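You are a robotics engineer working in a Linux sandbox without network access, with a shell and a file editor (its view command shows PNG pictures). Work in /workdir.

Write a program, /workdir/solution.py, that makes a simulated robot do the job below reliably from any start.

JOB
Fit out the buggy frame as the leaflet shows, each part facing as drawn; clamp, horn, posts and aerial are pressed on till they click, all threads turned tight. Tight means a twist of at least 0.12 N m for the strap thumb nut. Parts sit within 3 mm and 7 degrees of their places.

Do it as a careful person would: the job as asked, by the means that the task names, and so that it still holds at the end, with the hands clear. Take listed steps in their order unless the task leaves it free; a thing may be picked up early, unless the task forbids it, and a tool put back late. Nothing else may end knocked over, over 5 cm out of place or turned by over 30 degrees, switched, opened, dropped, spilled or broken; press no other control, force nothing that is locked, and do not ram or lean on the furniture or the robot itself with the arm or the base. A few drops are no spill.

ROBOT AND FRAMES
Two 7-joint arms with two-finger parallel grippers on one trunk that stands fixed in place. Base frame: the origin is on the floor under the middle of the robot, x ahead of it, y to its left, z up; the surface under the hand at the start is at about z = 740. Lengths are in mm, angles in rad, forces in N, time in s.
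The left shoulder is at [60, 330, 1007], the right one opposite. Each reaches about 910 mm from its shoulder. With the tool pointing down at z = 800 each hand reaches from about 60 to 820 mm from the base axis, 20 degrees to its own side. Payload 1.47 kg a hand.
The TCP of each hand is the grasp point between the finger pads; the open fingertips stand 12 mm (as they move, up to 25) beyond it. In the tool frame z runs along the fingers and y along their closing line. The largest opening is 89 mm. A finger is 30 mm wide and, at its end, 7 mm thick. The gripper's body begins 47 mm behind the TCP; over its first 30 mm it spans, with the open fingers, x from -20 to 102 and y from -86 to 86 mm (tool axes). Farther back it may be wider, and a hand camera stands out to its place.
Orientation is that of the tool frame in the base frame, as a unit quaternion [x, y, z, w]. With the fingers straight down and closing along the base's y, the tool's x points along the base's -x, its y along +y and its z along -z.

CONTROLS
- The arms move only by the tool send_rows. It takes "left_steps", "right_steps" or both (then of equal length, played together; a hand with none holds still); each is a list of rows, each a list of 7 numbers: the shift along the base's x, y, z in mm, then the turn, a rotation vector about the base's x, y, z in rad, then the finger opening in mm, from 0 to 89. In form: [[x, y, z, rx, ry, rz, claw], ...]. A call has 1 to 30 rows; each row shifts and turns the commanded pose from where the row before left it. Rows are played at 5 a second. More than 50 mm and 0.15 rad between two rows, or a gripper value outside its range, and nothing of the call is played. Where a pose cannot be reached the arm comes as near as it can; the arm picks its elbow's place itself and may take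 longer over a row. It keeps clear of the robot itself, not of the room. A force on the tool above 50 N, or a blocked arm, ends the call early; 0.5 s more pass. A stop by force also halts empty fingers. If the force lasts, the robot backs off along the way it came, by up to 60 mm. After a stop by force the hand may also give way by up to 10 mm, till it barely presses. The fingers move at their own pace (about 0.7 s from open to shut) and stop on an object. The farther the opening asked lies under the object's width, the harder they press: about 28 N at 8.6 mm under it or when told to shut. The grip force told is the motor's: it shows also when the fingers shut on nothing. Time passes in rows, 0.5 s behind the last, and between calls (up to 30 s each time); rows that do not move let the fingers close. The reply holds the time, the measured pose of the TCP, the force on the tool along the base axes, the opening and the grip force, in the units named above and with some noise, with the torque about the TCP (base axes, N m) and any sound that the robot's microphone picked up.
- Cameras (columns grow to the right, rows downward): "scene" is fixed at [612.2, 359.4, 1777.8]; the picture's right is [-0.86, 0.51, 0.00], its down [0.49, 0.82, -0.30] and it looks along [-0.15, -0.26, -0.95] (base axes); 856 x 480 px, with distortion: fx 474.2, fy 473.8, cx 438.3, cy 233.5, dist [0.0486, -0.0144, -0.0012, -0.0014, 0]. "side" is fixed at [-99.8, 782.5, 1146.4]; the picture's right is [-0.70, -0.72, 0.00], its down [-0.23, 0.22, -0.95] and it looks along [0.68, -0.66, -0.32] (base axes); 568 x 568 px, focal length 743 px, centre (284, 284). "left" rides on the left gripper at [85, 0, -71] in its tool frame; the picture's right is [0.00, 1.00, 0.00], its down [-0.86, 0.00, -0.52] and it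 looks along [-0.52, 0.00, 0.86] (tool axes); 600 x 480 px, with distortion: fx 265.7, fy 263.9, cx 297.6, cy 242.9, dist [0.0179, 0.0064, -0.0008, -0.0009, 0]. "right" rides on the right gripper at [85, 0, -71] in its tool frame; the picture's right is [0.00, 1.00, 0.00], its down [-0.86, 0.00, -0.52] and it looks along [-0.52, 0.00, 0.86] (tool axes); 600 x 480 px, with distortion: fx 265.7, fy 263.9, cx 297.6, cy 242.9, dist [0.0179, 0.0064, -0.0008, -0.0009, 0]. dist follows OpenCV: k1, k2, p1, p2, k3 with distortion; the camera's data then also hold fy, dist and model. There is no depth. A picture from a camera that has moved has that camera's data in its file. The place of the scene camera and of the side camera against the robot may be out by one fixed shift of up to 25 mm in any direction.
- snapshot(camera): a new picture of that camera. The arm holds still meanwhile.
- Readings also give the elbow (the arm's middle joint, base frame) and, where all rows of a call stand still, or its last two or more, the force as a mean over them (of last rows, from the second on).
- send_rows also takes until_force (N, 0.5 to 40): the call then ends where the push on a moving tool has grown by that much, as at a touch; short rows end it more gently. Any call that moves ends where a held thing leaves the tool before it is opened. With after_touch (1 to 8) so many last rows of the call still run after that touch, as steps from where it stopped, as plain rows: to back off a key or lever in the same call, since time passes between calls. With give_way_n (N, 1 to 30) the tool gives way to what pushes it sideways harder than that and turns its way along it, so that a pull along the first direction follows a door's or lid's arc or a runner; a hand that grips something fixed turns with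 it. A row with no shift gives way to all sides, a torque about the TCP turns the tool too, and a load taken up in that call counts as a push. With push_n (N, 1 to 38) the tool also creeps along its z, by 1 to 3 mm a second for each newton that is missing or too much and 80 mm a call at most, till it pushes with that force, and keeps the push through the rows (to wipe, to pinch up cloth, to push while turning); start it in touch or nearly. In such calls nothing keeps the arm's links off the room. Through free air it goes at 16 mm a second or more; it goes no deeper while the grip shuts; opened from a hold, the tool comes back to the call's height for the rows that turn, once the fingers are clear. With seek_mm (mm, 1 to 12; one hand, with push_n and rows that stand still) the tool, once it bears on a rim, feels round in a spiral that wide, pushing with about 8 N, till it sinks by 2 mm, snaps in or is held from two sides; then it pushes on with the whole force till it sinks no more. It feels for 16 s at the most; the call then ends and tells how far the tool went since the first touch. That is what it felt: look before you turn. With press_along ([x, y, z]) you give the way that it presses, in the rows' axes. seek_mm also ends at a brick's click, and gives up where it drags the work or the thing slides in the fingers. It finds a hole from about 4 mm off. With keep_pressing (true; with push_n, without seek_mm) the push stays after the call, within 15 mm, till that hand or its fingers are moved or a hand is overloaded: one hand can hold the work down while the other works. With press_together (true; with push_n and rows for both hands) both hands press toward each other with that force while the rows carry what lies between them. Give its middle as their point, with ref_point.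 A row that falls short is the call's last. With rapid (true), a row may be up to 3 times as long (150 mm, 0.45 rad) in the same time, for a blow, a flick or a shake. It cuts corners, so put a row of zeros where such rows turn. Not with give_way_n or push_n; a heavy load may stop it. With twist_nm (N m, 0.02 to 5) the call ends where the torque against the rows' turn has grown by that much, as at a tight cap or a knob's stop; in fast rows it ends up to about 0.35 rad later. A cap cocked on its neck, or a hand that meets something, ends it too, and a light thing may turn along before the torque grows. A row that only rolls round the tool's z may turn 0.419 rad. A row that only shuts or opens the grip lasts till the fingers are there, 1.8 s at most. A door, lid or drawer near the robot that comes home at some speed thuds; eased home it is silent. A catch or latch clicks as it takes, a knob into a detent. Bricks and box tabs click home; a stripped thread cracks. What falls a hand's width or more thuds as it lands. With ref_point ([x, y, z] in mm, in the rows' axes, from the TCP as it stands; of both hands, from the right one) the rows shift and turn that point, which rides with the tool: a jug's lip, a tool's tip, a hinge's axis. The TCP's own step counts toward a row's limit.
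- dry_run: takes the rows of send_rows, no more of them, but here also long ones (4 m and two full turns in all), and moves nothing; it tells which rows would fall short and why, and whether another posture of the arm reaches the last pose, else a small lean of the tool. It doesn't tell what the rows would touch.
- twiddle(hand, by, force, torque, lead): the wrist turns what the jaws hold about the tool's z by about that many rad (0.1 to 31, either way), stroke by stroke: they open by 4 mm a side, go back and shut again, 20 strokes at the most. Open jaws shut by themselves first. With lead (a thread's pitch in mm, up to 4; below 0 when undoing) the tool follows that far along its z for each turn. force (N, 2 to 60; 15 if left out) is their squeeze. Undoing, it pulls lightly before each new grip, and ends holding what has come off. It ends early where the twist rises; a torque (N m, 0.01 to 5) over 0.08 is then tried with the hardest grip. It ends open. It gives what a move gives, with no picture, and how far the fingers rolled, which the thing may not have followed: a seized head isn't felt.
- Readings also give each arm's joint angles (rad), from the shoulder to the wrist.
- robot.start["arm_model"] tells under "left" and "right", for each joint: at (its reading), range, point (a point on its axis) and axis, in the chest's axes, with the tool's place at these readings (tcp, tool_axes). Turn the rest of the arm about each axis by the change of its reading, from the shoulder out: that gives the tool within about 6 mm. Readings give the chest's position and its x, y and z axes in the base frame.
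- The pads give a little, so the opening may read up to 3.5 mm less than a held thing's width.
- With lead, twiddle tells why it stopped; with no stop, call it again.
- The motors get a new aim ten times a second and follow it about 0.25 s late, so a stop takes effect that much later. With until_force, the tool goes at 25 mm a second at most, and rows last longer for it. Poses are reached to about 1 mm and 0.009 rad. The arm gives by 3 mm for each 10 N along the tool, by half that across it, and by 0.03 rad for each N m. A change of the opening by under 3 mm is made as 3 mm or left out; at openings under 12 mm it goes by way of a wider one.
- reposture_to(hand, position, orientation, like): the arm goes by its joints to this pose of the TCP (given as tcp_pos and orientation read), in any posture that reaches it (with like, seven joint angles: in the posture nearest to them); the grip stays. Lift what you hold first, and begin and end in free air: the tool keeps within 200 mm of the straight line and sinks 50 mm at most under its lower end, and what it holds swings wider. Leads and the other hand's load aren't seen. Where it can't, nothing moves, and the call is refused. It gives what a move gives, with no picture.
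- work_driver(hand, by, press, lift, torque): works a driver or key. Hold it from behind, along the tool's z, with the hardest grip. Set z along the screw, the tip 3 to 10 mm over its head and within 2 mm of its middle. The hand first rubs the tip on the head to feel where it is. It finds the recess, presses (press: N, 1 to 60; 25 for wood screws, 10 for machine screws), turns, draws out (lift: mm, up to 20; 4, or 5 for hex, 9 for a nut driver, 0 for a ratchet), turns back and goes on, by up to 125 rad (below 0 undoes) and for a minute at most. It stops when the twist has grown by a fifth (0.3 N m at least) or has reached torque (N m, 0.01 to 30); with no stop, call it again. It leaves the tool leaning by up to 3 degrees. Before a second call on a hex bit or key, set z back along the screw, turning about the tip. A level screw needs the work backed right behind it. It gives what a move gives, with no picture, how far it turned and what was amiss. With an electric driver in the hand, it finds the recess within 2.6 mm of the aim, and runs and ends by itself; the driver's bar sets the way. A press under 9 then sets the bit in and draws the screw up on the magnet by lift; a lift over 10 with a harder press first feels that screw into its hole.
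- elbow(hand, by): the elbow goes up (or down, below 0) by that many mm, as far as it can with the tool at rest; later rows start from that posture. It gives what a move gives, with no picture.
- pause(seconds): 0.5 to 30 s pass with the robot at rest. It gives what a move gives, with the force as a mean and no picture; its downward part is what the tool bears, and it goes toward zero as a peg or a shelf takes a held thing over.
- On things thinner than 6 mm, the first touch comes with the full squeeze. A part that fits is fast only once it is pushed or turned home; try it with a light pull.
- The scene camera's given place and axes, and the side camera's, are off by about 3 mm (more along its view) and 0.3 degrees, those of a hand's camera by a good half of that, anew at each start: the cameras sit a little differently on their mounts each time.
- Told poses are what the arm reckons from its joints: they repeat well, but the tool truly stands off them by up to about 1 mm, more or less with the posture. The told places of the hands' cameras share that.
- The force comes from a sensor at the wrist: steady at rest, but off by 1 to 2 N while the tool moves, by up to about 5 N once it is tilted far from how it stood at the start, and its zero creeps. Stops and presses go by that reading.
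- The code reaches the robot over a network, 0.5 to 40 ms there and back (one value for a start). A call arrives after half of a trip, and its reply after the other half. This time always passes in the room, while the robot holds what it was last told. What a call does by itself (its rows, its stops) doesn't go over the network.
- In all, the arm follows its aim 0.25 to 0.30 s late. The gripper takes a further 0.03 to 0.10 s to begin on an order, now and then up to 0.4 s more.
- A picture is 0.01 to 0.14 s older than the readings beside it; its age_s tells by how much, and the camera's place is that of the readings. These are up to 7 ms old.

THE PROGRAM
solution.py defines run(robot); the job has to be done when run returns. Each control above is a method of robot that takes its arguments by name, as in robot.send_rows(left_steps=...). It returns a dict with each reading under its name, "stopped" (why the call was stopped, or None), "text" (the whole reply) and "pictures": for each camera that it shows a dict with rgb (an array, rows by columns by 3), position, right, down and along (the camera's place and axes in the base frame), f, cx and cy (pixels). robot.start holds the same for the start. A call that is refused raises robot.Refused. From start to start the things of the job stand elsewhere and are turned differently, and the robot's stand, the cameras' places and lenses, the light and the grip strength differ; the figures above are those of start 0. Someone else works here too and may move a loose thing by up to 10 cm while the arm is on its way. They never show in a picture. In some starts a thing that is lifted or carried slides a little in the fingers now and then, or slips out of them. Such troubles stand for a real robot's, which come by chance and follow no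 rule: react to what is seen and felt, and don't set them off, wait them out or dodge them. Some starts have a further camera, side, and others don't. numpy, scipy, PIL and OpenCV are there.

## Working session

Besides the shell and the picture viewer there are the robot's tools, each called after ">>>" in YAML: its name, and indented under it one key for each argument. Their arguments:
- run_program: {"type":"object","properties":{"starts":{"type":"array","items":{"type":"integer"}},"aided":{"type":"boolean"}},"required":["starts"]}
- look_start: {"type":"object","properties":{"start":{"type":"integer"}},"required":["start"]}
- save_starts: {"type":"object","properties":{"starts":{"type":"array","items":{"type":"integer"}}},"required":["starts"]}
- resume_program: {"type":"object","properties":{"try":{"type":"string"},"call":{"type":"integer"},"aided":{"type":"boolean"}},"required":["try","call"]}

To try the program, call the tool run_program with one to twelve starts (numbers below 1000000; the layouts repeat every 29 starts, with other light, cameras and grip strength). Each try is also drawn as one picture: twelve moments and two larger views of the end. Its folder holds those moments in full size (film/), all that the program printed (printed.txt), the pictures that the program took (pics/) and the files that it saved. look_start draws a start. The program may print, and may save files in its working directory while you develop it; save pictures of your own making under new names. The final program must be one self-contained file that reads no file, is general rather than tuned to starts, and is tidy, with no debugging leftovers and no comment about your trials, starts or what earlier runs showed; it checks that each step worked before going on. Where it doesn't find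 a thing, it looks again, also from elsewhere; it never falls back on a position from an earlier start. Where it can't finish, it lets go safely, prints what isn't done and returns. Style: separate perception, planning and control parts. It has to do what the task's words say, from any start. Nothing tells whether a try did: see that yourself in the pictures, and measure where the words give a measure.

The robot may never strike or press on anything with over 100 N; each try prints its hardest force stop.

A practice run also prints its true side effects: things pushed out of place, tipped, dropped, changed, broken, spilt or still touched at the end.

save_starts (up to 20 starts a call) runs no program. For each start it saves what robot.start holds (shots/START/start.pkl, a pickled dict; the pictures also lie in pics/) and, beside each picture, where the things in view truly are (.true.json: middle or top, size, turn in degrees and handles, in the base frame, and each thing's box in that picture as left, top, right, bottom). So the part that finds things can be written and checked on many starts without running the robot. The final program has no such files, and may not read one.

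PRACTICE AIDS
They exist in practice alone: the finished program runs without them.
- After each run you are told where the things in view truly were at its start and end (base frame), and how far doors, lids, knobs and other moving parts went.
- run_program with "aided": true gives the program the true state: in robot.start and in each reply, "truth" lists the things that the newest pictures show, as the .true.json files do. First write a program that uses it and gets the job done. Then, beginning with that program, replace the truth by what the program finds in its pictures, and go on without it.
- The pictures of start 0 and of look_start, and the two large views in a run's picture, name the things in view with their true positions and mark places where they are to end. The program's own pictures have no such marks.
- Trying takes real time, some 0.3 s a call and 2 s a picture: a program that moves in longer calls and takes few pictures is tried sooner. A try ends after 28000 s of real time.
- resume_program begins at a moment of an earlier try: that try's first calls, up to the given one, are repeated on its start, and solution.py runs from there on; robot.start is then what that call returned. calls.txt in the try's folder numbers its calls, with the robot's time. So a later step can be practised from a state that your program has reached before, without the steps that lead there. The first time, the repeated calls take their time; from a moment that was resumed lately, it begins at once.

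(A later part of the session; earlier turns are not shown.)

```bash
cd /workdir; cat dev/src/c_vision.py
```

```text
# ======================================================================================
# Perception
# ======================================================================================

class Camera:
    """A hand's camera: where it sits on the tool, and how it shows the table's colour."""

    def __init__(self):
        self.mount = pose((85, 0, -70.7), turn(-0.5433 * Y) @ turn(np.pi / 2 * Z))
        self.table = np.array([157.0, 140.0, 108.0])
        self.window = 0.13

    def balanced(self, rgb):
        """The picture with the table top brought to its usual colour."""
        some = rgb[:440:4, ::4].reshape(-1, 3) + 1.0
        off = np.abs(some / some[:, 1:2] - self.table / self.table[1]).max(1)
        table = some[(off < self.window) & (some[:, 1] > 70)]
        if len(table) > 300:
            brightness = np.median(table[:, 1])
            if self.window > 0.1:
                self.table, self.window = np.median(table, 0), 0.05
            self.table = self.table * brightness / self.table[1]
        return (rgb * (COLOURS[0] / self.table)).astype(np.float32)

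    def calibrate(self, views):
        """Finds the camera's true place from the outline of the open fingers in its views."""
        fingers = merged(gripper_bodies(np.eye(4), np.mean([view.opening for view in views])))
        still = [copy.copy(view) for view in views]
        for view in still:
            view.place = self.mount
        fit = fit_pose(fingers, np.eye(4), still, (2.5, 2.5, 2.5, 0.003, 0.003, 0.003),
                       pivot=self.mount[:3, 3], reach=14)
        self.mount = inverse(fit.place) @ self.mount
        for view in views:
            view.place = view.tool @ self.mount
        return fit


def colour_distance(rgb, name):
    """How far pixels are from a colour of the palette, allowing for shade and, if it is vivid, for sheen."""
    colour, darkest, brightest = PALETTE[name]
    colour, sheen = np.float32(colour), 0
    if name in VIVID:
        pale = 1 - colour * colour.sum() / (colour @ colour)
        sheen = np.clip(rgb @ (pale / (pale @ pale)), 0, 50)
        rgb = rgb - sheen[..., None]
    miss = rgb - np.clip(rgb @ (colour / (colour @ colour)), darkest, brightest)[..., None] * colour
    return np.sqrt(np.einsum("ijk,ijk->ij", miss, miss)) + 0.2 * sheen


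class View:
    """One picture of a hand's camera, with that camera's place and the gripper before it."""

    def __init__(self, picture, camera, tool, opening):
        self.rgb = camera.balanced(np.asarray(picture["rgb"]))
        self.focal = np.array([picture["f"], picture.get("fy", picture["f"])])
        self.centre = np.array([picture["cx"], picture["cy"]])
        self.lens = np.array(picture.get("dist", np.zeros(5)), float)
        self.tool = tool
        self.place = self.tool @ camera.mount
        self.opening = opening
        self.gripper = gripper_bodies(self.tool, opening)
        self._matches = {}

    @property
    def eye(self):
        return self.place[:3, 3]

    def project(self, points):
        local = (points - self.eye) @ self.place[:3, :3]
        depth = np.maximum(local[..., 2], 1.0)
        x, y = local[..., 0] / depth, local[..., 1] / depth
        k1, k2, p1, p2, k3 = self.lens
        r2 = np.minimum(x * x + y * y, 3.0)
        radial = 1 + r2 * (k1 + r2 * (k2 + r2 * k3))
        bent = np.stack([x * radial + 2 * p1 * x * y + p2 * (r2 + 2 * x * x),
                         y * radial + 2 * p2 * x * y + p1 * (r2 + 2 * y * y)], -1)
        return bent * self.focal + self.centre

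    def rays(self, pixels):
        plain = ((np.asarray(pixels, float) - self.centre) / self.focal).reshape(-1, 1, 2)
        plain = cv2.undistortPoints(plain, np.eye(3), self.lens).reshape(-1, 2)
        return unit(np.c_[plain, np.ones(len(plain))]) @ self.place[:3, :3].T

    def on_level(self, pixels, height):
        rays = self.rays(pixels)
        return self.eye + rays * ((height - self.eye[2]) / np.minimum(rays[:, 2], -1e-3))[:, None]

    def holds(self, pixels, margin=2):
        size = np.array(self.rgb.shape[1::-1])
        return np.all((pixels >= margin) & (pixels <= size - 1 - margin), -1)

    def sample(self, pixels, image=None, mode=cv2.INTER_CUBIC):
        pixels = np.asarray(pixels, np.float32)
        return cv2.remap(self.rgb if image is None else image, pixels[..., 0], pixels[..., 1], mode,
                         borderMode=cv2.BORDER_REPLICATE)

    def covered(self, bodies, margin, colours=PALETTE):
        """The pixels that these colours of the bodies (shape, pose) cover, and so many more round them."""
        mask = np.zeros(self.rgb.shape[:2], np.uint8)
        for shape, place in bodies:
            for solid in shape.solids:
                corners = carry(place, np.vstack([solid.bottom, solid.top]))
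                corners = corners[(corners - self.eye) @ self.place[:3, 2] > 3]
                if len(corners) and solid.colour in colours:
                    hull = cv2.convexHull(np.clip(self.project(corners), -9999, 9999).astype(np.int32))
                    cv2.fillConvexPoly(mask, hull, 1)
        return cv2.dilate(mask, np.ones((2 * margin + 1,) * 2, np.uint8)).astype(np.float32)

    def open(self):
        """1 where the picture shows the room, 0 where it shows the gripper."""
        return np.pad(1 - self.covered(self.gripper, 3)[1:-1, 1:-1], 1)

    def _nearest(self):
        smooth = cv2.GaussianBlur(self.rgb, (0, 0), 0.6)
        return smooth, functools.reduce(np.minimum, (colour_distance(smooth, name) for name in PALETTE))

    def match(self, name):
        """How much each pixel looks like a colour of the palette, from 0 to 1."""
        if name not in self._matches:
            smooth, nearest = self._nearest
            softness = 3 + 0.045 * smooth.max(-1)
            self._matches[name] = np.exp((nearest - colour_distance(smooth, name)) / softness)
        return self._matches[name]

    def read(self, image, points):
        """The values of an image of this view at a grid of points in the room."""
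        return self.sample(self.project(points), image, cv2.INTER_LINEAR)


def cast(bodies, origin, rays):
    """First hits of rays on bodies (shape, pose): distance, colour and the body's number."""
    depth = np.full(len(rays), np.inf)
    colour, body = np.zeros(len(rays), int), np.full(len(rays), -1)
    for index, (shape, place) in enumerate(bodies):
        to = carry(place, shape.middle) - origin
        if (to @ to - np.maximum(rays @ to, 0) ** 2 < shape.radius ** 2).any():
            hit, solid = shape.cast(carry(inverse(place), origin), rays @ place[:3, :3])
            first = hit < depth
            depth[first], colour[first], body[first] = hit[first], shape.colours[solid[first]], index
    return depth, colour, body


class Outline:
    """The points of a shape's outline that a view shows, and the colour step across each."""

    def __init__(self, view, shape, place, others, most=700):
        eye = carry(inverse(place), view.eye)
        fronts = [((eye - shape.edge_points) * face).sum(1) > 0 for face in shape.edge_faces]
        chosen = np.flatnonzero(fronts[0] != fronts[1])
        chosen = chosen[view.holds(view.project(carry(place, shape.edge_points[chosen])), 4)]
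        if len(chosen) > 2 * most:
            chosen = chosen[np.linspace(0, len(chosen) - 1, 2 * most).astype(int)]
        local = shape.edge_points[chosen]
        points, runs = carry(place, local), shape.edge_runs[chosen] @ place[:3, :3].T
        pixels = view.project(points)
        along = unit(view.project(points + 0.1 * runs) - pixels)
        across = np.c_[along[:, 1], -along[:, 0]]
        sights = unit(points - view.eye)
        outward = unit(np.cross(runs, sights))
        bulge = (shape.edge_faces[0][chosen] + shape.edge_faces[1][chosen]) @ place[:3, :3].T
        outward *= np.sign((outward * bulge).sum(1))[:, None]
        across *= np.sign(((view.project(points + 0.1 * outward) - pixels) * across).sum(1))[:, None]
        distance = np.linalg.norm(points - view.eye, axis=1)
        pixel = (distance / view.focal[0])[:, None]
        rays = [unit(points + side * pixel * outward - view.eye) for side in (-0.3, 0.3, -1.2, 1.6)]
        depth, colour, body = [a.reshape(4, -1) for a in
                               cast([(shape, place)] + list(others), view.eye, np.vstack(rays))]
        keep = ((body[0] == 0) & (colour[0] == shape.colours[shape.edge_solids[chosen]])
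                & (depth[0] > distance - 2.5) & (depth[1] > distance - 1.5)
                & (colour[0] == colour[2]) & (colour[1] == colour[3]))
        step = (COLOURS[colour[0]] - COLOURS[colour[1]]) @ CONTRAST.T
        size = np.linalg.norm(step, axis=1)
        keep &= size > 25
        self.view, self.chosen = view, chosen[keep]
        self.local, self.across, self.pixels = local[keep], across[keep], pixels[keep]
        self.filter = (step[keep] / size[keep, None] ** 2) @ CONTRAST
        self.size = size[keep]

    def strengths(self, reach):
        """How well the picture shows each colour step, at half pixels across the outline."""
        steps = np.arange(-2 * reach - 2, 2 * reach + 3) / 2
        along = np.c_[-self.across[:, 1], self.across[:, 0]]
        line = self.pixels[:, None] + steps[:, None] * self.across[:, None]
        colours = sum(self.view.sample(line + side * along[:, None]) for side in (-0.8, 0, 0.8)) / 3
        profile = np.einsum("nsc,nc->ns", colours, self.filter)
        return (profile[:, :-4] + profile[:, 1:-3] - profile[:, 3:-1] - profile[:, 4:]) / 2

    def offsets(self, strengths, expected, window):
        """The place of the best step near the expected one, and how much it can be trusted."""
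        reach = (strengths.shape[1] - 1) / 4
        steps = np.arange(strengths.shape[1]) / 2 - reach
        peaks = np.zeros_like(strengths)
        inner = strengths[:, 1:-1]
        peaks[:, 1:-1] = np.where((inner > strengths[:, :-2]) & (inner >= strengths[:, 2:]), inner, 0)
        best = (peaks * np.exp(-0.5 * ((steps - expected[:, None]) / window) ** 2)).argmax(1)
        best = np.clip(best, 1, len(steps) - 2)
        rows = np.arange(len(best))
        left, mid, right = (strengths[rows, best + k] for k in (-1, 0, 1))
        fine = np.clip(0.5 * (left - right) / np.minimum(left - 2 * mid + right, -1e-6), -1, 1)
        height = peaks[rows, best]
        trust = np.clip((height - 0.08) / 0.2, 0, 1) * np.clip(height * self.size / 25, 0, 1)
        return steps[best] + fine / 2, trust

    def slopes(self, place, pivot, axes):
        """Pixels across the outline for each mm along, and each rad about, the given axes."""
        points = carry(place, self.local)
        base = self.view.project(points)
        pull = np.stack([((self.view.project(points + 0.01 * a) - base) * self.across).sum(1) * 100
                         for a in np.eye(3)], 1)
        return np.hstack([pull @ axes, np.cross(points - pivot, pull) @ axes])


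@dataclass
class Fit:
    place: np.ndarray
    share: float = 0.0  # of the outline that was found where the pose puts it
    count: int = 0      # outline points in view


def fit_pose(shape, start, views, freedom, others=(), axes=np.eye(3), pivot=None, reach=8, slack=0.0):
    """Moves a shape till its outline lies on the edges in the views.

    freedom says how far it may be off along (mm) and about (rad) the three axes, slack by how many
    pixels each view may be off. others holds, for each view, the bodies that may hide it or lie behind it.
    """
    freedom = np.maximum(np.r_[freedom, [slack] * 2 * len(views)], 1e-6)
    pivot = shape.middle if pivot is None else pivot
    views = [copy.copy(view) for view in views]
    place, moved, fit = start, np.zeros(len(freedom)), Fit(start)
    for stage_reach, window in ((reach, 2.0), (4, 1.5), (3, 1.2), (3, 1.0)):
        about = carry(place, pivot)
        outlines = [Outline(v, shape, place, o) for v, o in zip(views, others or [()] * len(views))]
        slopes = [np.hstack([o.slopes(place, about, axes), np.kron(own, o.across)])
                  for o, own in zip(outlines, np.eye(len(views))) if len(o.local)]
        outlines = [o for o in outlines if len(o.local)]
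        if sum(len(o.local) for o in outlines) < 8:
            return Fit(place)
        strengths = [o.strengths(stage_reach) for o in outlines]
        jacobian = np.vstack(slopes)
        step = np.zeros(len(freedom))
        if stage_reach > 4:
            step = best_step(np.vstack(strengths), jacobian, freedom, stage_reach)
        for _ in range(5):
            found = [o.offsets(s, j @ step, window) for o, s, j in zip(outlines, strengths, slopes)]
            offset, trust = (np.hstack(a) for a in zip(*found))
            miss = offset - jacobian @ step
            weight = trust / (1 + (miss / (0.5 * window)) ** 2) ** 2
            weight *= 4 / (1 + len(weight) / 150)
            normal = jacobian.T @ (jacobian * weight[:, None]) + np.diag(freedom ** -2)
            step = np.linalg.solve(normal, jacobian.T @ (weight * offset) - moved / freedom ** 2)
        moved += step
        place = shifted(turned(place, axes @ step[3:6], about), axes @ step[:3])
        for view, shift in zip(views, step[6:].reshape(-1, 2)):
            view.centre = view.centre + shift
        found = (trust > 0.3) & (np.abs(offset - jacobian @ step) < 1.0)
        fit = Fit(place, found.mean(), len(found))
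    return fit


def best_step(strengths, jacobian, freedom, reach):
    """Of a grid of small moves, the one that brings most of the outline onto its edges."""
    if len(strengths) > 300:
        some = np.linspace(0, len(strengths) - 1, 300).astype(int)
        strengths, jacobian = strengths[some], jacobian[some]
    scaled = jacobian * freedom
    _, sizes, ways = np.linalg.svd(scaled / np.sqrt(len(scaled)), full_matrices=False)
    spans = np.minimum(2 * sizes[:3], 0.7 * reach)
    ticks = [np.linspace(-s, s, 2 * int(s / 0.7) + 1) * (s >= 0.7) / max(size, 1e-9)
             for s, size in zip(spans, sizes)]
    grid = np.stack(np.meshgrid(*ticks), -1).reshape(-1, 3) @ ways[:3]
    at = np.rint(2 * (grid @ scaled.T + reach)).astype(int)
    padded = np.pad(np.clip(strengths, 0, 0.45), ((0, 0), (1, 1)))
    scores = padded[np.arange(len(strengths)), np.clip(at + 1, 0, padded.shape[1] - 1)].mean(1)
    return grid[np.argmax(scores * (1 - 0.02 * (grid ** 2).sum(1)))] * freedom
```

```bash
cd /workdir; cat dev/src/d_search.py
```

```text
@dataclass(eq=False)
class Thing:
    name: str
    place: np.ndarray = None
    score: float = 0.0
    seated: bool = False

    @property
    def kind(self):
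        return KINDS[self.name]

    @property
    def body(self):
        return self.kind.shape, self.place

    @property
    def middle(self):
        return carry(self.place, self.kind.shape.middle)


def likeness(shape, places, view, span=0.0):
    """Of poses with one middle, slid level by up to span, the one most like the view in colour.

    Gives that likeness, from 0 to 1, and the pose.
    """
    middle = carry(places[0], shape.middle)
    sight, distance = unit(middle - view.eye), np.linalg.norm(middle - view.eye)
    first = unit(np.cross(view.place[:3, 1], sight))
    pitch = max(shape.grain, 0.7 * distance / view.focal[0])
    inner = int(shape.radius / np.sqrt(max(1 - (shape.radius / distance) ** 2, 0.4)) / pitch) + 4
    slide = int(span / pitch)
    ticks = np.arange(-inner - slide, inner + slide + 1) * pitch
    grid = middle + ticks[None, :, None] * first + ticks[:, None, None] * np.cross(sight, first)
    core = grid[slide:len(grid) - slide, slide:len(grid) - slide]
    rays = unit(core - view.eye).reshape(-1, 3)
    seen = view.read(view.open, grid)
    matches = {colour: seen * view.read(view.match(COLOUR_NAMES[colour]), grid) + (1 - seen) * 0.4
               for colour in set(shape.colours)}
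    best = -1.0, places[0]
    for place in places:
        _, colours, bodies = cast([(shape, place)], view.eye, rays)
        colours = np.where(bodies == 0, colours, -1).reshape(core.shape[:2])
        scores, total = 0, 1e-9
        for colour, match in matches.items():
            patch = np.uint8(colours == colour)
            if patch.any():
                ring = cv2.dilate(patch, np.ones((3, 3)), iterations=3) * (colours < 0)
                weight = np.sqrt(patch.sum())
                template = patch / patch.sum() - 0.7 * ring / max(ring.sum(), 1)
                scores += weight * cv2.matchTemplate(match, np.float32(template), cv2.TM_CCORR)
                total += weight
        scores = np.atleast_2d(scores / total)
        row, column = np.unravel_index(scores.argmax(), scores.shape)
        if scores.max() > best[0]:
            ray = grid[inner + row, inner + column] - view.eye
            best = scores.max(), shifted(place, view.eye + ray * (middle[2] - view.eye[2]) / ray[2] - middle)
    return best


def best_views(points, views, most):
    """The views that show the points best: whole, near and from above."""
    merits = []
    for view in views:
        sight = points.mean(0) - view.eye
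        shown = view.read(view.open, points[None]).mean() * (sight @ view.place[:3, 2] > 0)
        merits.append((shown > 0.4) * shown ** 3 * -sight[2] / (sight @ sight))
    return [views[i] for i in np.argsort(merits)[::-1][:most] if merits[i] > 0]


def few_points(shape, place, count=40):
    return carry(place, shape.skin[::len(shape.skin) // count + 1])


LYING = (3, 3, 0.2, 0.002, 0.002, 0.08)
LEANING = (3, 3, 4, 0.2, 0.2, 0.1)


def judged(thing, views, others, freedom):
    """The thing fitted to the views together, with a score from 0 to 1 for its outline and colours."""
    shape = thing.kind.shape
    fit = fit_pose(shape, thing.place, views, freedom, [view.gripper + others for view in views],
                   slack=0.7 * (len(views) > 1))
    colours = np.mean([likeness(shape, [fit.place], view)[0] for view in views])
    return Thing(thing.name, fit.place, np.sqrt(fit.share * max(colours, 0)))


class Chart:
    """A grid of square cells over the table."""

    def __init__(self, cell):
        self.cell, self.corner = cell, np.array([120.0, -760.0])
        self.size = int(900 / cell), int(1380 / cell)
        self.centres = self.corner + cell * (np.dstack(np.indices(self.size)) + 0.5)

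    def index(self, points):
        cells = ((points[..., :2] - self.corner) / self.cell).astype(int)
        return np.clip(cells[..., 0], 0, self.size[0] - 1), np.clip(cells[..., 1], 0, self.size[1] - 1)

    def at_level(self, level):
        return np.dstack([self.centres, np.broadcast_to(level, self.size)])

    def grown(self, image, by):
        width = 2 * int(round(by / self.cell)) + 1
        return cv2.dilate(image, cv2.getStructuringElement(cv2.MORPH_ELLIPSE, (width, width)))

    def blurred(self, image, by):
        return cv2.GaussianBlur(image, (0, 0), by / self.cell)

    def heights(self, bodies, level):
        """The height of the highest body over each cell."""
        heights = np.full(self.size, level, np.float32)
        solids = [carry(place, np.vstack([s.bottom, s.top])) for shape, place in bodies for s in shape.solids]
        for corners in sorted(solids, key=lambda corners: corners[:, 2].max()):
            cells = np.rint(16 * ((corners[:, :2] - self.corner) / self.cell - 0.5)).astype(np.int32)
            cv2.fillConvexPoly(heights, cv2.convexHull(cells[:, ::-1].copy()), corners[:, 2].max(), shift=4)
        return heights

    def shrunk(self, image, by):
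        return image.max() - self.grown(image.max() - image, by)

    def patches(self, image, area):
        """The connected patches of an image that are larger than area."""
        _, labels, stats, _ = cv2.connectedComponentsWithStats(image, connectivity=4)
        return image * (stats[labels, cv2.CC_STAT_AREA] * self.cell ** 2 > area)

    def around(self, point, radius):
        return np.float32(np.linalg.norm(self.centres - point[:2], axis=-1) < radius)


ROUGH, FINE = Chart(4.0), Chart(1.0)
CLUTTER = 45  # the height taken for things that are not known


def search(name, rests, views, region, levels, known, most):
    """Things of a kind that the views show in a region of the rough chart, the likeliest first.

    levels holds the height that a thing would rest at over each cell, known the other bodies.
    """
    kind, guesses = KINDS[name], []
    shape = kind.shape
    alike = GREYS if kind.key in GREYS else [kind.key]
    unknown = [view.open * (1 - view.covered(known, 1, alike)) for view in views]
    evidences = {}
    for down in rests:
        lying = kind.resting(down, 0, 0, 0, 0)
        keyed = carry(lying, shape.skin[shape.skin_colours == COLOUR_NAMES.index(kind.key)])
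        height = 5 * round(np.median(keyed[:, 2]) / 5)
        if height not in evidences:
            grid = ROUGH.at_level(levels + height)
            evidences[height] = region * (
                sum(view.read(view.match(kind.key) * mask, grid) for view, mask in zip(views, unknown))
                / np.maximum(sum(view.read(view.open, grid) for view in views), 1))
        reach = np.linalg.norm(carry(lying, shape.corners)[:, :2], axis=1).max()
        spread = max(0.8 * np.sqrt(keyed[:, :2].var(0).sum()), 5)
        bumps = ROUGH.blurred(evidences[height], spread) - ROUGH.blurred(evidences[height], 2 * spread)
        peaks = np.argwhere((bumps == ROUGH.grown(bumps, 8)) & (bumps > max(0.02, 0.15 * bumps.max())))
        period = 2 * np.pi
        if abs(unit(down)[2]) > 0.999:
            period /= kind.turns if kind.turns < ROUND else np.inf
        yaws = np.linspace(0, period, int(period * reach / (3 * shape.grain)) + 1, endpoint=False)
        for cell in sorted(map(tuple, peaks), key=lambda cell: -bumps[cell])[:most]:
            places = [kind.resting(down, *ROUGH.centres[cell], levels[cell], yaw) for yaw in yaws]
            span = 0.4 * reach + np.hypot(*keyed.mean(0)[:2]) + 8
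            for view in best_views(few_points(shape, places[0]), views, 2):
                score, place = likeness(shape, places, view, span)
                guesses.append(Thing(name, place, score))
    guesses.sort(key=lambda thing: -thing.score)
    found = []
    for guess in guesses[:6]:
        near = best_views(few_points(shape, guess.place), views, 3)
        if near and guess.score > max(0.25, 0.6 * guesses[0].score):
            fits = sorted((judged(guess, [view], known, LYING) for view in near), key=lambda thing: -thing.score)
            found.append(Thing(name, fits[0].place, np.mean([thing.score for thing in fits[:2]])))
    return sorted(found, key=lambda thing: -thing.score)


def overlap(a, b):
    """The share of the smaller of two things that lies in or at the other, as seen from above."""
    a, b = sorted((a, b), key=lambda thing: thing.kind.shape.radius)
    hull = cv2.convexHull(np.float32(carry(b.place, b.kind.shape.corners)[:, :2]))
    return np.mean([cv2.pointPolygonTest(hull, (x, y), False) > 0 for x, y, _ in few_points(*a.body)])


class Scene:
    """What is known of the table and of the things on it."""

    def __init__(self, views, level):
        self.level, self.things = level, []
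        self.unknown = np.full(ROUGH.size, level, np.float32)
        self.bare = self.bare_table(views)
        self.top = cv2.fillConvexPoly(np.zeros_like(self.bare), cv2.convexHull(cv2.findNonZero(self.bare)), 1)

    def bodies(self, *without):
        return [thing.body for thing in self.things if thing not in without]

    def named(self, *names):
        return [thing for thing in self.things if thing.name in names]

    def seat(self, step):
        """Where a step's part has to end; the horn goes where the servo really sits."""
        if step.name == "horn":
            servo = self.named("servo")[0].place
            return pose(carry(servo, SPLINE), self.named("frame")[0].place[:3, :3])
        return self.named("frame")[0].place @ step.seat

    def shown(self, views, images):
        """The cells where images of the views mostly say yes."""
        grid = ROUGH.at_level(self.level)
        seen = sum(view.read(view.open, grid) for view in views)
        return np.uint8(sum(view.read(view.open * image, grid) for view, image in zip(views, images))
                        > 0.4 * np.maximum(seen, 1))

    def bare_table(self, views):
        """The cells where the views show the table, or where known things hide it."""
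        bare = self.shown(views, [np.maximum(view.match("table") - view.match("white"),
                                             view.covered(self.bodies(), 3)) for view in views])
        return ROUGH.patches(cv2.morphologyEx(bare, cv2.MORPH_OPEN, np.ones((3, 3))), 1e5)

    def find(self, wanted, views, region, least, usual=True):
        """Adds those of the wanted things (names, repeated as often as they occur) that the views show."""
        wanted, known = list(wanted), self.bodies()
        bases = self.named("rack", "cradle") if usual else self.things
        levels = ROUGH.heights([thing.body for thing in bases], self.level)
        found = [thing for name in dict.fromkeys(wanted) for thing in search(
            name, KINDS[name].rests[:KINDS[name].usual if usual else None], views, region, levels, known, 8)]
        added = []
        for thing in sorted(found, key=lambda thing: -thing.score):
            rivals = added + [other for other in self.things if other.kind.key == thing.kind.key]
            if thing.name in wanted and thing.score > least and all(overlap(thing, other) < 0.3 for other in rivals):
                wanted.remove(thing.name)
                added.append(thing)
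        self.things += added
        explained = ROUGH.grown(ROUGH.heights([thing.body for thing in added], 0), 20) > 0
        self.unknown[explained & (self.unknown <= self.level + CLUTTER)] = self.level
        return added

    def take_stock(self, views):
        """Finds the frame, the stands and then the parts: first where they are usually laid out."""
        for name in ("frame", "rack", "cradle"):
            self.find([name], views, self.top, 0.45)
        self.map_table(views)
        racked = ROUGH.heights([thing.body for thing in self.named("rack")], 0) > 0
        self.find([name for name in self.missing() if name in RACKED], views, racked, 0.45)
        for frame in self.named("frame"):
            near = self.usable * ROUGH.around(frame.middle, 460)
            near *= np.abs(ROUGH.centres[..., 1] - frame.middle[1]) < 380
            for least in (0.6, 0.5):
                self.find(self.missing(), views, near, least)
        self.map_table(views)

    def missing(self):
        names = [step.name for step in STEPS]
        for thing in self.named(*names):
            names.remove(thing.name)
        return names

    def map_table(self, views):
        """Marks where things may lie, and guesses the height of all that is not known."""
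        self.bare = self.bare_table(views)
        inner = ROUGH.shrunk(self.top, 20)
        self.usable = ROUGH.grown(ROUGH.shrunk(ROUGH.grown(self.bare, 44), 44), 16)
        paper = self.shown(views, [view.match("white") * (1 - view.covered(self.bodies(), 3)) for view in views])
        paper = ROUGH.grown(ROUGH.shrunk(ROUGH.grown(paper * inner, 12), 20), 8)
        leaflets = np.maximum.accumulate(ROUGH.patches(paper, 22000), 0)
        ramps = np.minimum(1.9 * ROUGH.cell * np.cumsum(leaflets, 0), 290) + 10 * leaflets
        self.unknown = np.float32(self.level + np.maximum(CLUTTER * (1 - self.bare) * inner * (1 - leaflets), ramps))

    def unsettled(self, thing):
        """Whether a thing is at the edge of another, so that it may lean."""
        under = ROUGH.heights([other.body for other in self.things if other is not thing
                               and other.kind.shape.radius > thing.kind.shape.radius], self.level)
        skin = carry(thing.place, thing.kind.shape.skin)
        gaps = skin[:, 2] - under[ROUGH.index(skin)]
        return gaps.min() < -2 or gaps[skin[:, 2] < skin[:, 2].min() + 3].max() > 5

    def refit(self, thing, views):
        """Brings a loose thing's pose up to date from close views, its lean too if there are several."""
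        others = self.bodies(thing)
        best = lying = judged(thing, views, others, LYING)
        tilts = [np.zeros(3)] * (len(views) > 1)
        if tilts and thing.kind.shape.radius < 25:
            tilts += [angle * turn(Z * way * np.pi / 3) @ X for angle in (0.35, 0.8) for way in range(6)]
        for tilt in tilts:
            leaning = Thing(thing.name, turned(thing.place, tilt, thing.middle))
            for _ in range(2):
                leaning = judged(leaning, views, others, LEANING)
            lowest = carry(leaning.place, thing.kind.shape.corners)[:, 2].min()
            if leaning.score > max(best.score, lying.score + 0.04) and lowest > self.level - 1.5:
                best = leaning
        if best.score > 0.38:
            thing.place, thing.score = best.place, best.score
        return best.score > 0.38

    def review(self, view, centre, *without):
        """Follows the loose things round a point that have moved, and forgets those that are gone."""
        for thing in self.named("rack", "cradle", *(step.name for step in STEPS)):
            if thing.seated or thing in without or np.linalg.norm(thing.middle - centre) > 160:
                continue
            nearer = [other.body for other in self.things if other is not thing and other.middle[2] > thing.middle[2] - 3]
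            if view.read(view.open * (1 - view.covered(nearer, 0)), few_points(*thing.body)[None]).mean() > 0.75:
                if likeness(thing.kind.shape, [thing.place], view, 8)[0] < 0.2:
                    note("    review:", thing.name, "has moved")  # DEV
                    self.things.remove(thing)
                    self.find([thing.name], [view], ROUGH.around(thing.middle, 130), 0.55)

    def move_frame(self, place):
        """Moves the frame to a pose, and all that is seated on it."""
        change = place @ inverse(self.named("frame")[0].place)
        for thing in self.things:
            if thing.seated or thing.name == "frame":
                thing.place = change @ thing.place
```

```bash
cd /workdir; cat dev/src/e_planning.py
```

```text
# ======================================================================================
# Planning
# ======================================================================================

DOWN = np.diag([-1.0, 1.0, -1.0])


def tool_pose(position, yaw, lean=(0, 0, 0)):
    """A pose of the tool: turned by yaw from straight down, then leant by a rotation vector."""
    return pose(position, turn(lean) @ turn(Z * yaw) @ DOWN)


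def lean_and_yaw(tool):
    across = np.cross(-Z, tool[:3, 2])
    lean = unit(across) * np.arccos(np.clip(-tool[2, 2], -1, 1))
    return lean, yaw_of(turn(-lean) @ tool[:3, :3] @ DOWN)


class Arm:
    """The kinematics of one arm, in the postures that keep its elbow up."""

    def __init__(self, start, side):
        model = start["arm_model"][side]
        chest = pose(start["chest position"], np.array(start["chest axes"]).T)
        self.at = np.array(model["at"])
        self.low, self.high = (np.array(model["range"]) + [0.12, -0.12]).T
        self.points = carry(chest, model["point"])
        self.axes = unit(np.array(model["axis"]) @ chest[:3, :3].T)
        self.tool = chest @ pose(model["tcp"], np.array(model["tool_axes"]).T)
        self.shoulder = self.points[0]
        self.sense = np.sign(self.axes[0, 2])

    def forward(self, angles):
        """For many postures the tool's pose, and a point on each joint's axis and that axis."""
        moved = np.tile(np.eye(4), (len(angles), 1, 1))
        points, axes = [], []
        for point, axis, by in zip(self.points, self.axes, (angles - self.at).T):
            points.append(moved[:, :3, :3] @ point + moved[:, :3, 3])
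            axes.append(moved[:, :3, :3] @ axis)
            step = np.tile(np.eye(4), (len(angles), 1, 1))
            step[:, :3, :3] = turn(np.outer(by, axis))
            step[:, :3, 3] = point - step[:, :3, :3] @ point
            moved = moved @ step
        return moved @ self.tool, np.stack(points, 1), np.stack(axes, 1)

    def bearing(self, tools):
        """The direction from the shoulder to the wrist."""
        wrist = tools[..., :3, 3] - 250 * tools[..., :3, 2] - self.shoulder
        return np.arctan2(wrist[..., 1], wrist[..., 0])

    def solve(self, tools, span=638):
        """For many poses of the tool: the joint angles, and if they serve."""
        angles = np.tile([0, 0.1, 0, 1.7, 0, 1.2, 0], (len(tools), 1)).astype(float)
        angles[:, 0] = self.sense * self.bearing(tools)
        facing = np.arctan2(tools[:, 0, 1], -tools[:, 1, 1])
        angles[:, 6] = angles[:, 0] - self.sense * facing
        free = [0, 1, 3, 4, 5, 6]
        for _ in range(16):
            reached, points, axes = self.forward(angles)
            miss = np.hstack([tools[:, :3, 3] - reached[:, :3, 3],
                              300 * rotvec_of(tools[:, :3, :3] @ reached[:, :3, :3].transpose(0, 2, 1))])
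            rates = np.dstack([np.cross(axes, reached[:, None, :3, 3] - points), 300 * axes])[:, free]
            step = np.linalg.solve(rates @ rates.transpose(0, 2, 1) + 100 * np.eye(6),
                                   rates @ miss[..., None])[..., 0]
            angles[:, free] += step / np.maximum(np.abs(step).max(1, keepdims=True) / 0.5, 1)
        angles[:, 6] = wrapped(angles[:, 6])
        good = ((np.abs(miss).max(1) < 0.5) & np.all((angles > self.low) & (angles < self.high), 1)
                & (angles[:, 3] < 2.9) & (angles[:, 5] > 0.3) & (np.abs(angles[:, 4]) < 2.0)
                & (np.linalg.norm(points[:, 5] - self.shoulder, axis=1) < span))
        return angles, good

    def winding(self, start, angles, goal, goal_angles):
        """The change of yaw from start to goal that keeps the last joint within its range."""
        rough = (self.sense * (angles[6] - goal_angles[6])
                 + wrapped(self.bearing(goal) - self.bearing(start)))
        return rough + wrapped(lean_and_yaw(goal)[1] - lean_and_yaw(start)[1] - rough)


def between(start, goal, winding=None, step=40.0):
    """Poses of the tool, one for each row, that lead evenly from start to goal."""
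    (lean, yaw), (last_lean, last_yaw) = lean_and_yaw(start), lean_and_yaw(goal)
    winding = wrapped(last_yaw - yaw) if winding is None else winding
    shift, tilt = goal[:3, 3] - start[:3, 3], last_lean - lean
    swing = np.hypot(winding, np.linalg.norm(tilt)) + 0.5 * np.linalg.norm(tilt)
    count = int(np.ceil(max(np.linalg.norm(shift) / step, swing / 0.14) - 1e-4))
    return [tool_pose(start[:3, 3] + k * shift, yaw + k * winding, lean + k * tilt)
            for k in np.arange(1, count + 1) / max(count, 1)]


PLAY = 12    # how much wider than a thing the fingers come to it
RELEASE = 4  # and leave it


@functools.cache
def grips_of(name):
    """The ways to hold a thing: the tool's poses in its axes, the widths, and how poor each grip is."""
    kind, tools, widths, costs = KINDS[name], [], [], []
    skin = kind.shape.skin[::len(kind.shape.skin) // 400 + 1]
    for number, (point, line, width) in enumerate(kind.pinches):
        line = unit(line)
        first = -Z if abs(line[2]) < 0.9 else X
        for angle, side in itertools.product(np.radians(np.arange(0, 360, 10)), (1, -1)):
            along = turn(line * angle) @ first
            axes = np.array([np.cross(side * line, along), side * line, along]).T
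            local = (skin - point) @ axes
            wide = local[np.abs(local[:, 1]) > width / 2 + 0.8]
            for depth, offset in itertools.product((4.5, 6, 7.5, 11), (0, 6, -6, 9, -9, 11, -11)):
                tcp = np.array([offset, 0, depth - fingertip(width)])
                if np.any((np.abs(wide[:, 0] - offset) < 17.5) & (wide[:, 2] < depth + 1.5)):
                    continue
                behind = local[local[:, 2] < tcp[2] - 40] - tcp
                if min(PALM.distance(behind, 6).min(initial=6), CASING.distance(behind, 6).min(initial=6)) < 6:
                    continue
                tools.append(pose(point + axes @ tcp, axes))
                widths.append(width)
                costs.append(0.5 * max(8 - min(depth - 1.8, 14.4 - abs(offset)), 0) + 0.05 * abs(offset)
                             - 0.02 * depth + number)
    return np.array(tools), np.array(widths), np.array(costs)


def spread(solids, spacing):
    """Points on the faces and edges of solids, about so far apart."""
    shape = Shape(solids, spacing / 4)
    points = np.vstack([shape.edge_points, shape.skin])
    points = points[np.argsort(np.linalg.norm(wrapped(points, spacing), axis=1))]
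    return np.vstack([shape.corners, points[np.unique(np.round(points / spacing), axis=0, return_index=True)[1]]])


class Terrain:
    """The heights of all that the gripper has to keep clear of."""

    FINGERS = np.vstack([FINGER.corners, FINGER.edge_points[::3]])
    LINKS = spread(LINK.solids, 12)
    BODY = spread(PALM.solids + CASING.solids + [peg("white", 0, 0, -290, -185, 55, sides=12)], 12)

    def __init__(self, scene, *without):
        self.known = FINE.heights(scene.bodies(*without), scene.level)
        unknown = cv2.resize(scene.unknown, FINE.size[::-1], interpolation=cv2.INTER_NEAREST)
        self.heights = np.maximum(self.known, unknown)
        self.near, self.wide = (cv2.dilate(self.heights, np.ones((size, size))) for size in (3, 17))

    @staticmethod
    def over(heights, tools, points):
        """For each pose of the tool, how high its lowest point is over the heights."""
        points = points @ tools[:, :3, :3].transpose(0, 2, 1) + tools[:, None, :3, 3]
        return (points[..., 2] - heights[FINE.index(points)]).min(1)

    def clearances(self, tools, openings, heights):
        """How far the fingers are over the given heights, and the rest of the gripper over the widened ones."""
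        openings = np.broadcast_to(openings, len(tools))
        tips = np.c_[0 * openings, openings / 2, fingertip(openings)][:, None]
        fingers, links = (np.hstack([points + tips, (points + tips) * (1, -1, 1)])
                          for points in (self.FINGERS, self.LINKS))
        return (self.over(heights, tools, fingers),
                np.minimum(self.over(self.wide, tools, links), self.over(self.wide, tools, self.BODY)))

    def admits(self, tools, widths, play, spare=1.0):
        """Whether the gripper can close at these poses, and come there with its fingers opened by play."""
        good = np.ones(len(tools), bool)
        for back, wider in ((0, 0), (0, play), (12, play), (30, play), (60, play)):
            some = np.flatnonzero(good)
            fingers, body = self.clearances(tools[some] @ pose(-back * Z), np.minimum(widths[some] + wider, 89),
                                            self.near)
            good[some] = (fingers > 0.8 * spare) & (body > 5 * spare)
        return good


@dataclass
class Leg:
    """One pick and put: by which hand, with which grip, and from and to which poses of the thing."""
    side: str
    grip: np.ndarray
    width: float
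    source: np.ndarray = None
    target: np.ndarray = None
    cost: float = 0.0
    last: bool = True


class Stances:
    """For one arm and each grip, the best of some poses of a thing; closely checked only on demand."""

    def __init__(self, planner, side, places, play, extra=0.0, stiff=3):
        self.planner, self.arm, self.places, self.play = planner, planner.arms[side], np.array(places), play
        tools = self.places[:, None] @ planner.grips
        tilt = np.arccos(np.clip(-tools[..., 2, 2], -1, 1))
        roll = np.abs(tools[..., 2, 1])
        span = np.linalg.norm(tools[..., :3, 3] - 250 * tools[..., :3, 2] - self.arm.shoulder, axis=-1)
        lowest = (tools[..., 2, 3] + fingertip(planner.widths) * tools[..., 2, 2] - 13.5 * np.abs(tools[..., 2, 0])
                  - planner.widths / 2 * roll)
        good = ((tilt < 1.25) & (tools[..., 2, 0] > -0.7) & (span < 730) & (span > 170)
                & (lowest > planner.scene.level))
        self.costs = np.where(good, stiff * (tilt + 2 * roll) + np.maximum(span - 640, 0) / 60
                              + np.maximum(300 - span, 0) / 40 + np.reshape(extra, (-1, 1)), np.inf)
        self.sure = np.zeros(self.costs.shape, bool)

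    def prefer(self, tool, extra):
        """Makes those poses cheaper that are turned like the tool."""
        self.costs += extra + 0.25 * (3 - np.einsum("pij,gjk,ik->pg", self.places[:, :3, :3],
                                                    self.planner.grips[:, :3, :3], tool[:3, :3], optimize=True))

    def check(self, grips):
        """Tries the cheapest poses for these grips against the terrain and the arm's reach."""
        doubtful = np.where(self.sure[:, grips], np.inf, self.costs[:, grips])
        doubtful[np.argsort(np.argsort(doubtful, 0), 0) >= 4] = np.inf
        at, by = np.nonzero(doubtful < np.where(self.sure[:, grips], self.costs[:, grips], np.inf).min(0))
        by = grips[by]
        tools = self.places[at] @ self.planner.grips[by]
        good = self.planner.terrain.admits(tools, self.planner.widths[by], self.play)
        for poses in (tools, tools + pose(60 * Z) - np.eye(4)):
            if good.any():
                good[good] = self.arm.solve(poses[good])[1]
        self.sure[at, by] = True
        self.costs[at[~good], by[~good]] = np.inf


class Planner:
    """Chooses hands, grips and resting places that take a thing to its seat."""

    def __init__(self, hands, scene, thing, step, held=None):
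        """held is the leg under way, if the thing is in a hand."""
        self.scene, self.thing, self.step = scene, thing, step
        self.arms = {side: hand.arm for side, hand in hands.items() if not held or side == held.side}
        self.terrain = Terrain(scene, thing)
        self.grips, self.widths, self.costs = grips_of(thing.name)
        if held:
            self.grips, self.widths, self.costs = held.grip[None], np.array([held.width]), np.zeros(1)
        self.picks = self.stances([thing.place] if held else thing.kind.variants(thing.place), PLAY)
        self.seats = self.stances(thing.kind.variants(scene.seat(step)), RELEASE, 0, 5)
        for side in self.arms:
            self.picks[side].prefer(hands[side].tool, 1.0 * hands[side].parked)
            if held:
                self.picks[side].costs[:], self.picks[side].sure[:] = 0, True
            if step.fastening == "thread":
                off_axis = np.linalg.norm(self.grips[:, :2, 3] + 15 * self.grips[:, :2, 2], axis=1)
                self.seats[side].costs[:, (self.grips[:, 2, 2] > -0.997) | (off_axis > 2)] = np.inf
        self.held = held

    def stances(self, *details):
        return {side: Stances(self, side, *details) for side in self.arms}

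    def leg(self, picks, puts):
        """The cheapest leg from one of the picks to one of the puts."""
        while True:
            totals = {side: self.costs + picks[side].costs.min(0) + puts[side].costs.min(0) for side in self.arms}
            side = min(totals, key=lambda side: totals[side].min())
            order = np.argsort(totals[side])[:min(40, np.isfinite(totals[side]).sum())]
            if not len(order):
                return None
            ends = picks[side], puts[side]
            chosen = [end.costs[:, order[0]].argmin() for end in ends]
            doubtful = [end for end, at in zip(ends, chosen) if not end.sure[at, order[0]]]
            if not doubtful:
                return Leg(side, self.grips[order[0]], self.widths[order[0]],
                           *(end.places[at] for end, at in zip(ends, chosen)), totals[side][order[0]])
            doubtful[0].check(order)

    def spots(self):
        """Some free places on the table, the handiest first."""
        scene = self.scene
        free = scene.bare * ROUGH.shrunk(scene.top, 12) * (scene.unknown <= scene.level)
        free[ROUGH.heights(scene.bodies(self.thing), scene.level) > scene.level] = 0
        room = cv2.distanceTransform(free, cv2.DIST_L2, 5) * ROUGH.cell - max(self.thing.kind.shape.radius, 22)
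        handy = np.array([420.0, 0.7 * scene.seat(self.step)[1, 3] + 0.3 * self.thing.middle[1]])
        costs = np.where(room > 8, np.linalg.norm(ROUGH.centres - handy, axis=-1) + 10 * np.maximum(30 - room, 0),
                         np.inf)
        for _ in range(5):
            if np.isfinite(costs.min()):
                spot = ROUGH.centres[np.unravel_index(costs.argmin(), costs.shape)]
                costs[ROUGH.around(spot, 70) > 0] = np.inf
                yield spot

    def relay(self):
        """A leg to a place on the table from which the seat is easier to reach."""
        kind, level, fallback = self.thing.kind, self.scene.level, None
        yaws = np.arange(12) * np.pi / 6
        for down in sorted(kind.rests, key=lambda down: unit(down) @ self.step.seat[2, :3]):
            stands = kind.stands if np.array_equal(down, -Z) and kind.stands else [(down, 0, 0)]
            for spot in self.spots():
                puts = self.stances([kind.resting(tipped, *spot, level + drop, yaw)
                                     for yaw in yaws for tipped, drop, _ in stands],
                                    RELEASE, [cost for _ in yaws for _, _, cost in stands])
                while leg := self.leg(self.picks, puts):
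                    leg.last, fallback = False, fallback or leg
                    number = np.abs(puts[leg.side].places - leg.target).sum((1, 2)).argmin() // len(stands)
                    rested = kind.resting(down, *spot, level, yaws[number])
                    if self.held or self.leg(self.stances(kind.variants(rested), PLAY), self.seats):
                        return leg
                    for put in puts.values():
                        put.costs[number * len(stands):(number + 1) * len(stands)] = np.inf
        return fallback

    def plan(self):
        return self.leg(self.picks, self.seats) or self.relay()


def vantage(hands, terrain, point, distance, earlier):
    """The handiest side and pose of the tool to see a point from, other than from earlier places."""
    best = np.inf, None, None
    for hand in hands:
        outward = unit(np.cross(point - hand.arm.shoulder, Z))
        tools = np.array([tool_pose(point, yaw, lean * outward) for yaw in np.arange(12) * np.pi / 6
                          for lean in (0, 0.3, 0.6)])
        eyes = point - distance * tools[:, :3, :3] @ unit((-0.35, 0, 1))
        tools[:, :3, 3] = eyes - tools[:, :3, :3] @ hand.camera.mount[:3, 3]
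        sights = point + np.linspace(0.3, 1, 12)[:, None, None] * (eyes - point)
        angles, good = hand.arm.solve(tools)
        good &= (np.minimum(*terrain.clearances(tools, 89, terrain.wide)) > 20)
        good &= np.all(sights[..., 2] > terrain.heights[FINE.index(sights)], 0)
        costs = np.abs(angles - hand.angles).max(1) + hand.parked + 6 * (1 + tools[:, 2, 2])
        for eye in earlier:
            costs += 12 * np.maximum(0.6 - np.linalg.norm(unit(eyes - point) - unit(eye - point), axis=1), 0)
        costs[~good] = np.inf
        best = min(best, (costs.min(), hand, tools[costs.argmin()]), key=lambda choice: choice[0])
    return best[1:]


def rows_along(corners):
    """Poses of the tool, one for each row, through corners given as (pose, change of yaw to it)."""
    return [tool for (start, _), (goal, winding) in zip(corners, corners[1:])
            for tool in between(start, goal, winding)]


def way(arm, start, angles, goal, opening, load, terrain):
    """Poses of the tool from start to goal over the things, and round the leaflets if need be."""
    winding = arm.winding(start, angles, goal, arm.solve(goal[None])[0][0])
    (lean, yaw), (last_lean, _) = lean_and_yaw(start), lean_and_yaw(goal)
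    best = np.inf, None
    for rise, pull, slant in itertools.product((0, 25, 50, 80, 120, 170, 230), (0, 70, 150, 250), (0, 1)):
        cruise = min(start[2, 3], goal[2, 3]) + rise
        ends = [np.r_[tool[:2, 3], max(tool[2, 3], cruise)] for tool in (start, goal)]
        inner = [end + unit((arm.shoulder - end) * (1, 0.3, 0)) * min(pull, max(end[0] - 380, 0)) for end in ends]
        corners = [(start, 0)] + [(tool_pose(place, yaw, lean), 0) for place in (ends[0], inner[0])[slant:]]
        corners += [(tool_pose(place, yaw + winding, last_lean), by)
                    for place, by in ((inner[1], winding), (ends[1], 0))[:2 - slant]] + [(goal, 0)]
        tools = rows_along(corners)
        if len(tools) + slant >= best[0] or (slant and not pull):
            continue
        halves = np.array([goal] + [half for a, b in zip([start] + tools, tools) for half in between(a, b, step=14)])
        gaps = np.minimum(*terrain.clearances(halves, opening, terrain.wide))
        if load is not None:
            gaps = np.minimum(gaps, terrain.over(terrain.wide, halves, load))
        aside = np.minimum(*(np.linalg.norm(halves[:, :2, 3] - tool[:2, 3], axis=1)
                             + 100 * np.abs(halves[:, :3, :3] - tool[:3, :3]).max((1, 2)) for tool in (start, goal)))
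        cost = len(tools) + slant + 5 * np.where(aside > 2, np.minimum(18, 4 + aside / 2) - gaps, 0).max(initial=0)
        if cost < best[0]:
            cost += 50 * (~arm.solve(np.array(tools + [goal]), 646)[1]).sum()
            best = min(best, (cost, tools), key=lambda pair: pair[0])
    return best[1]
```

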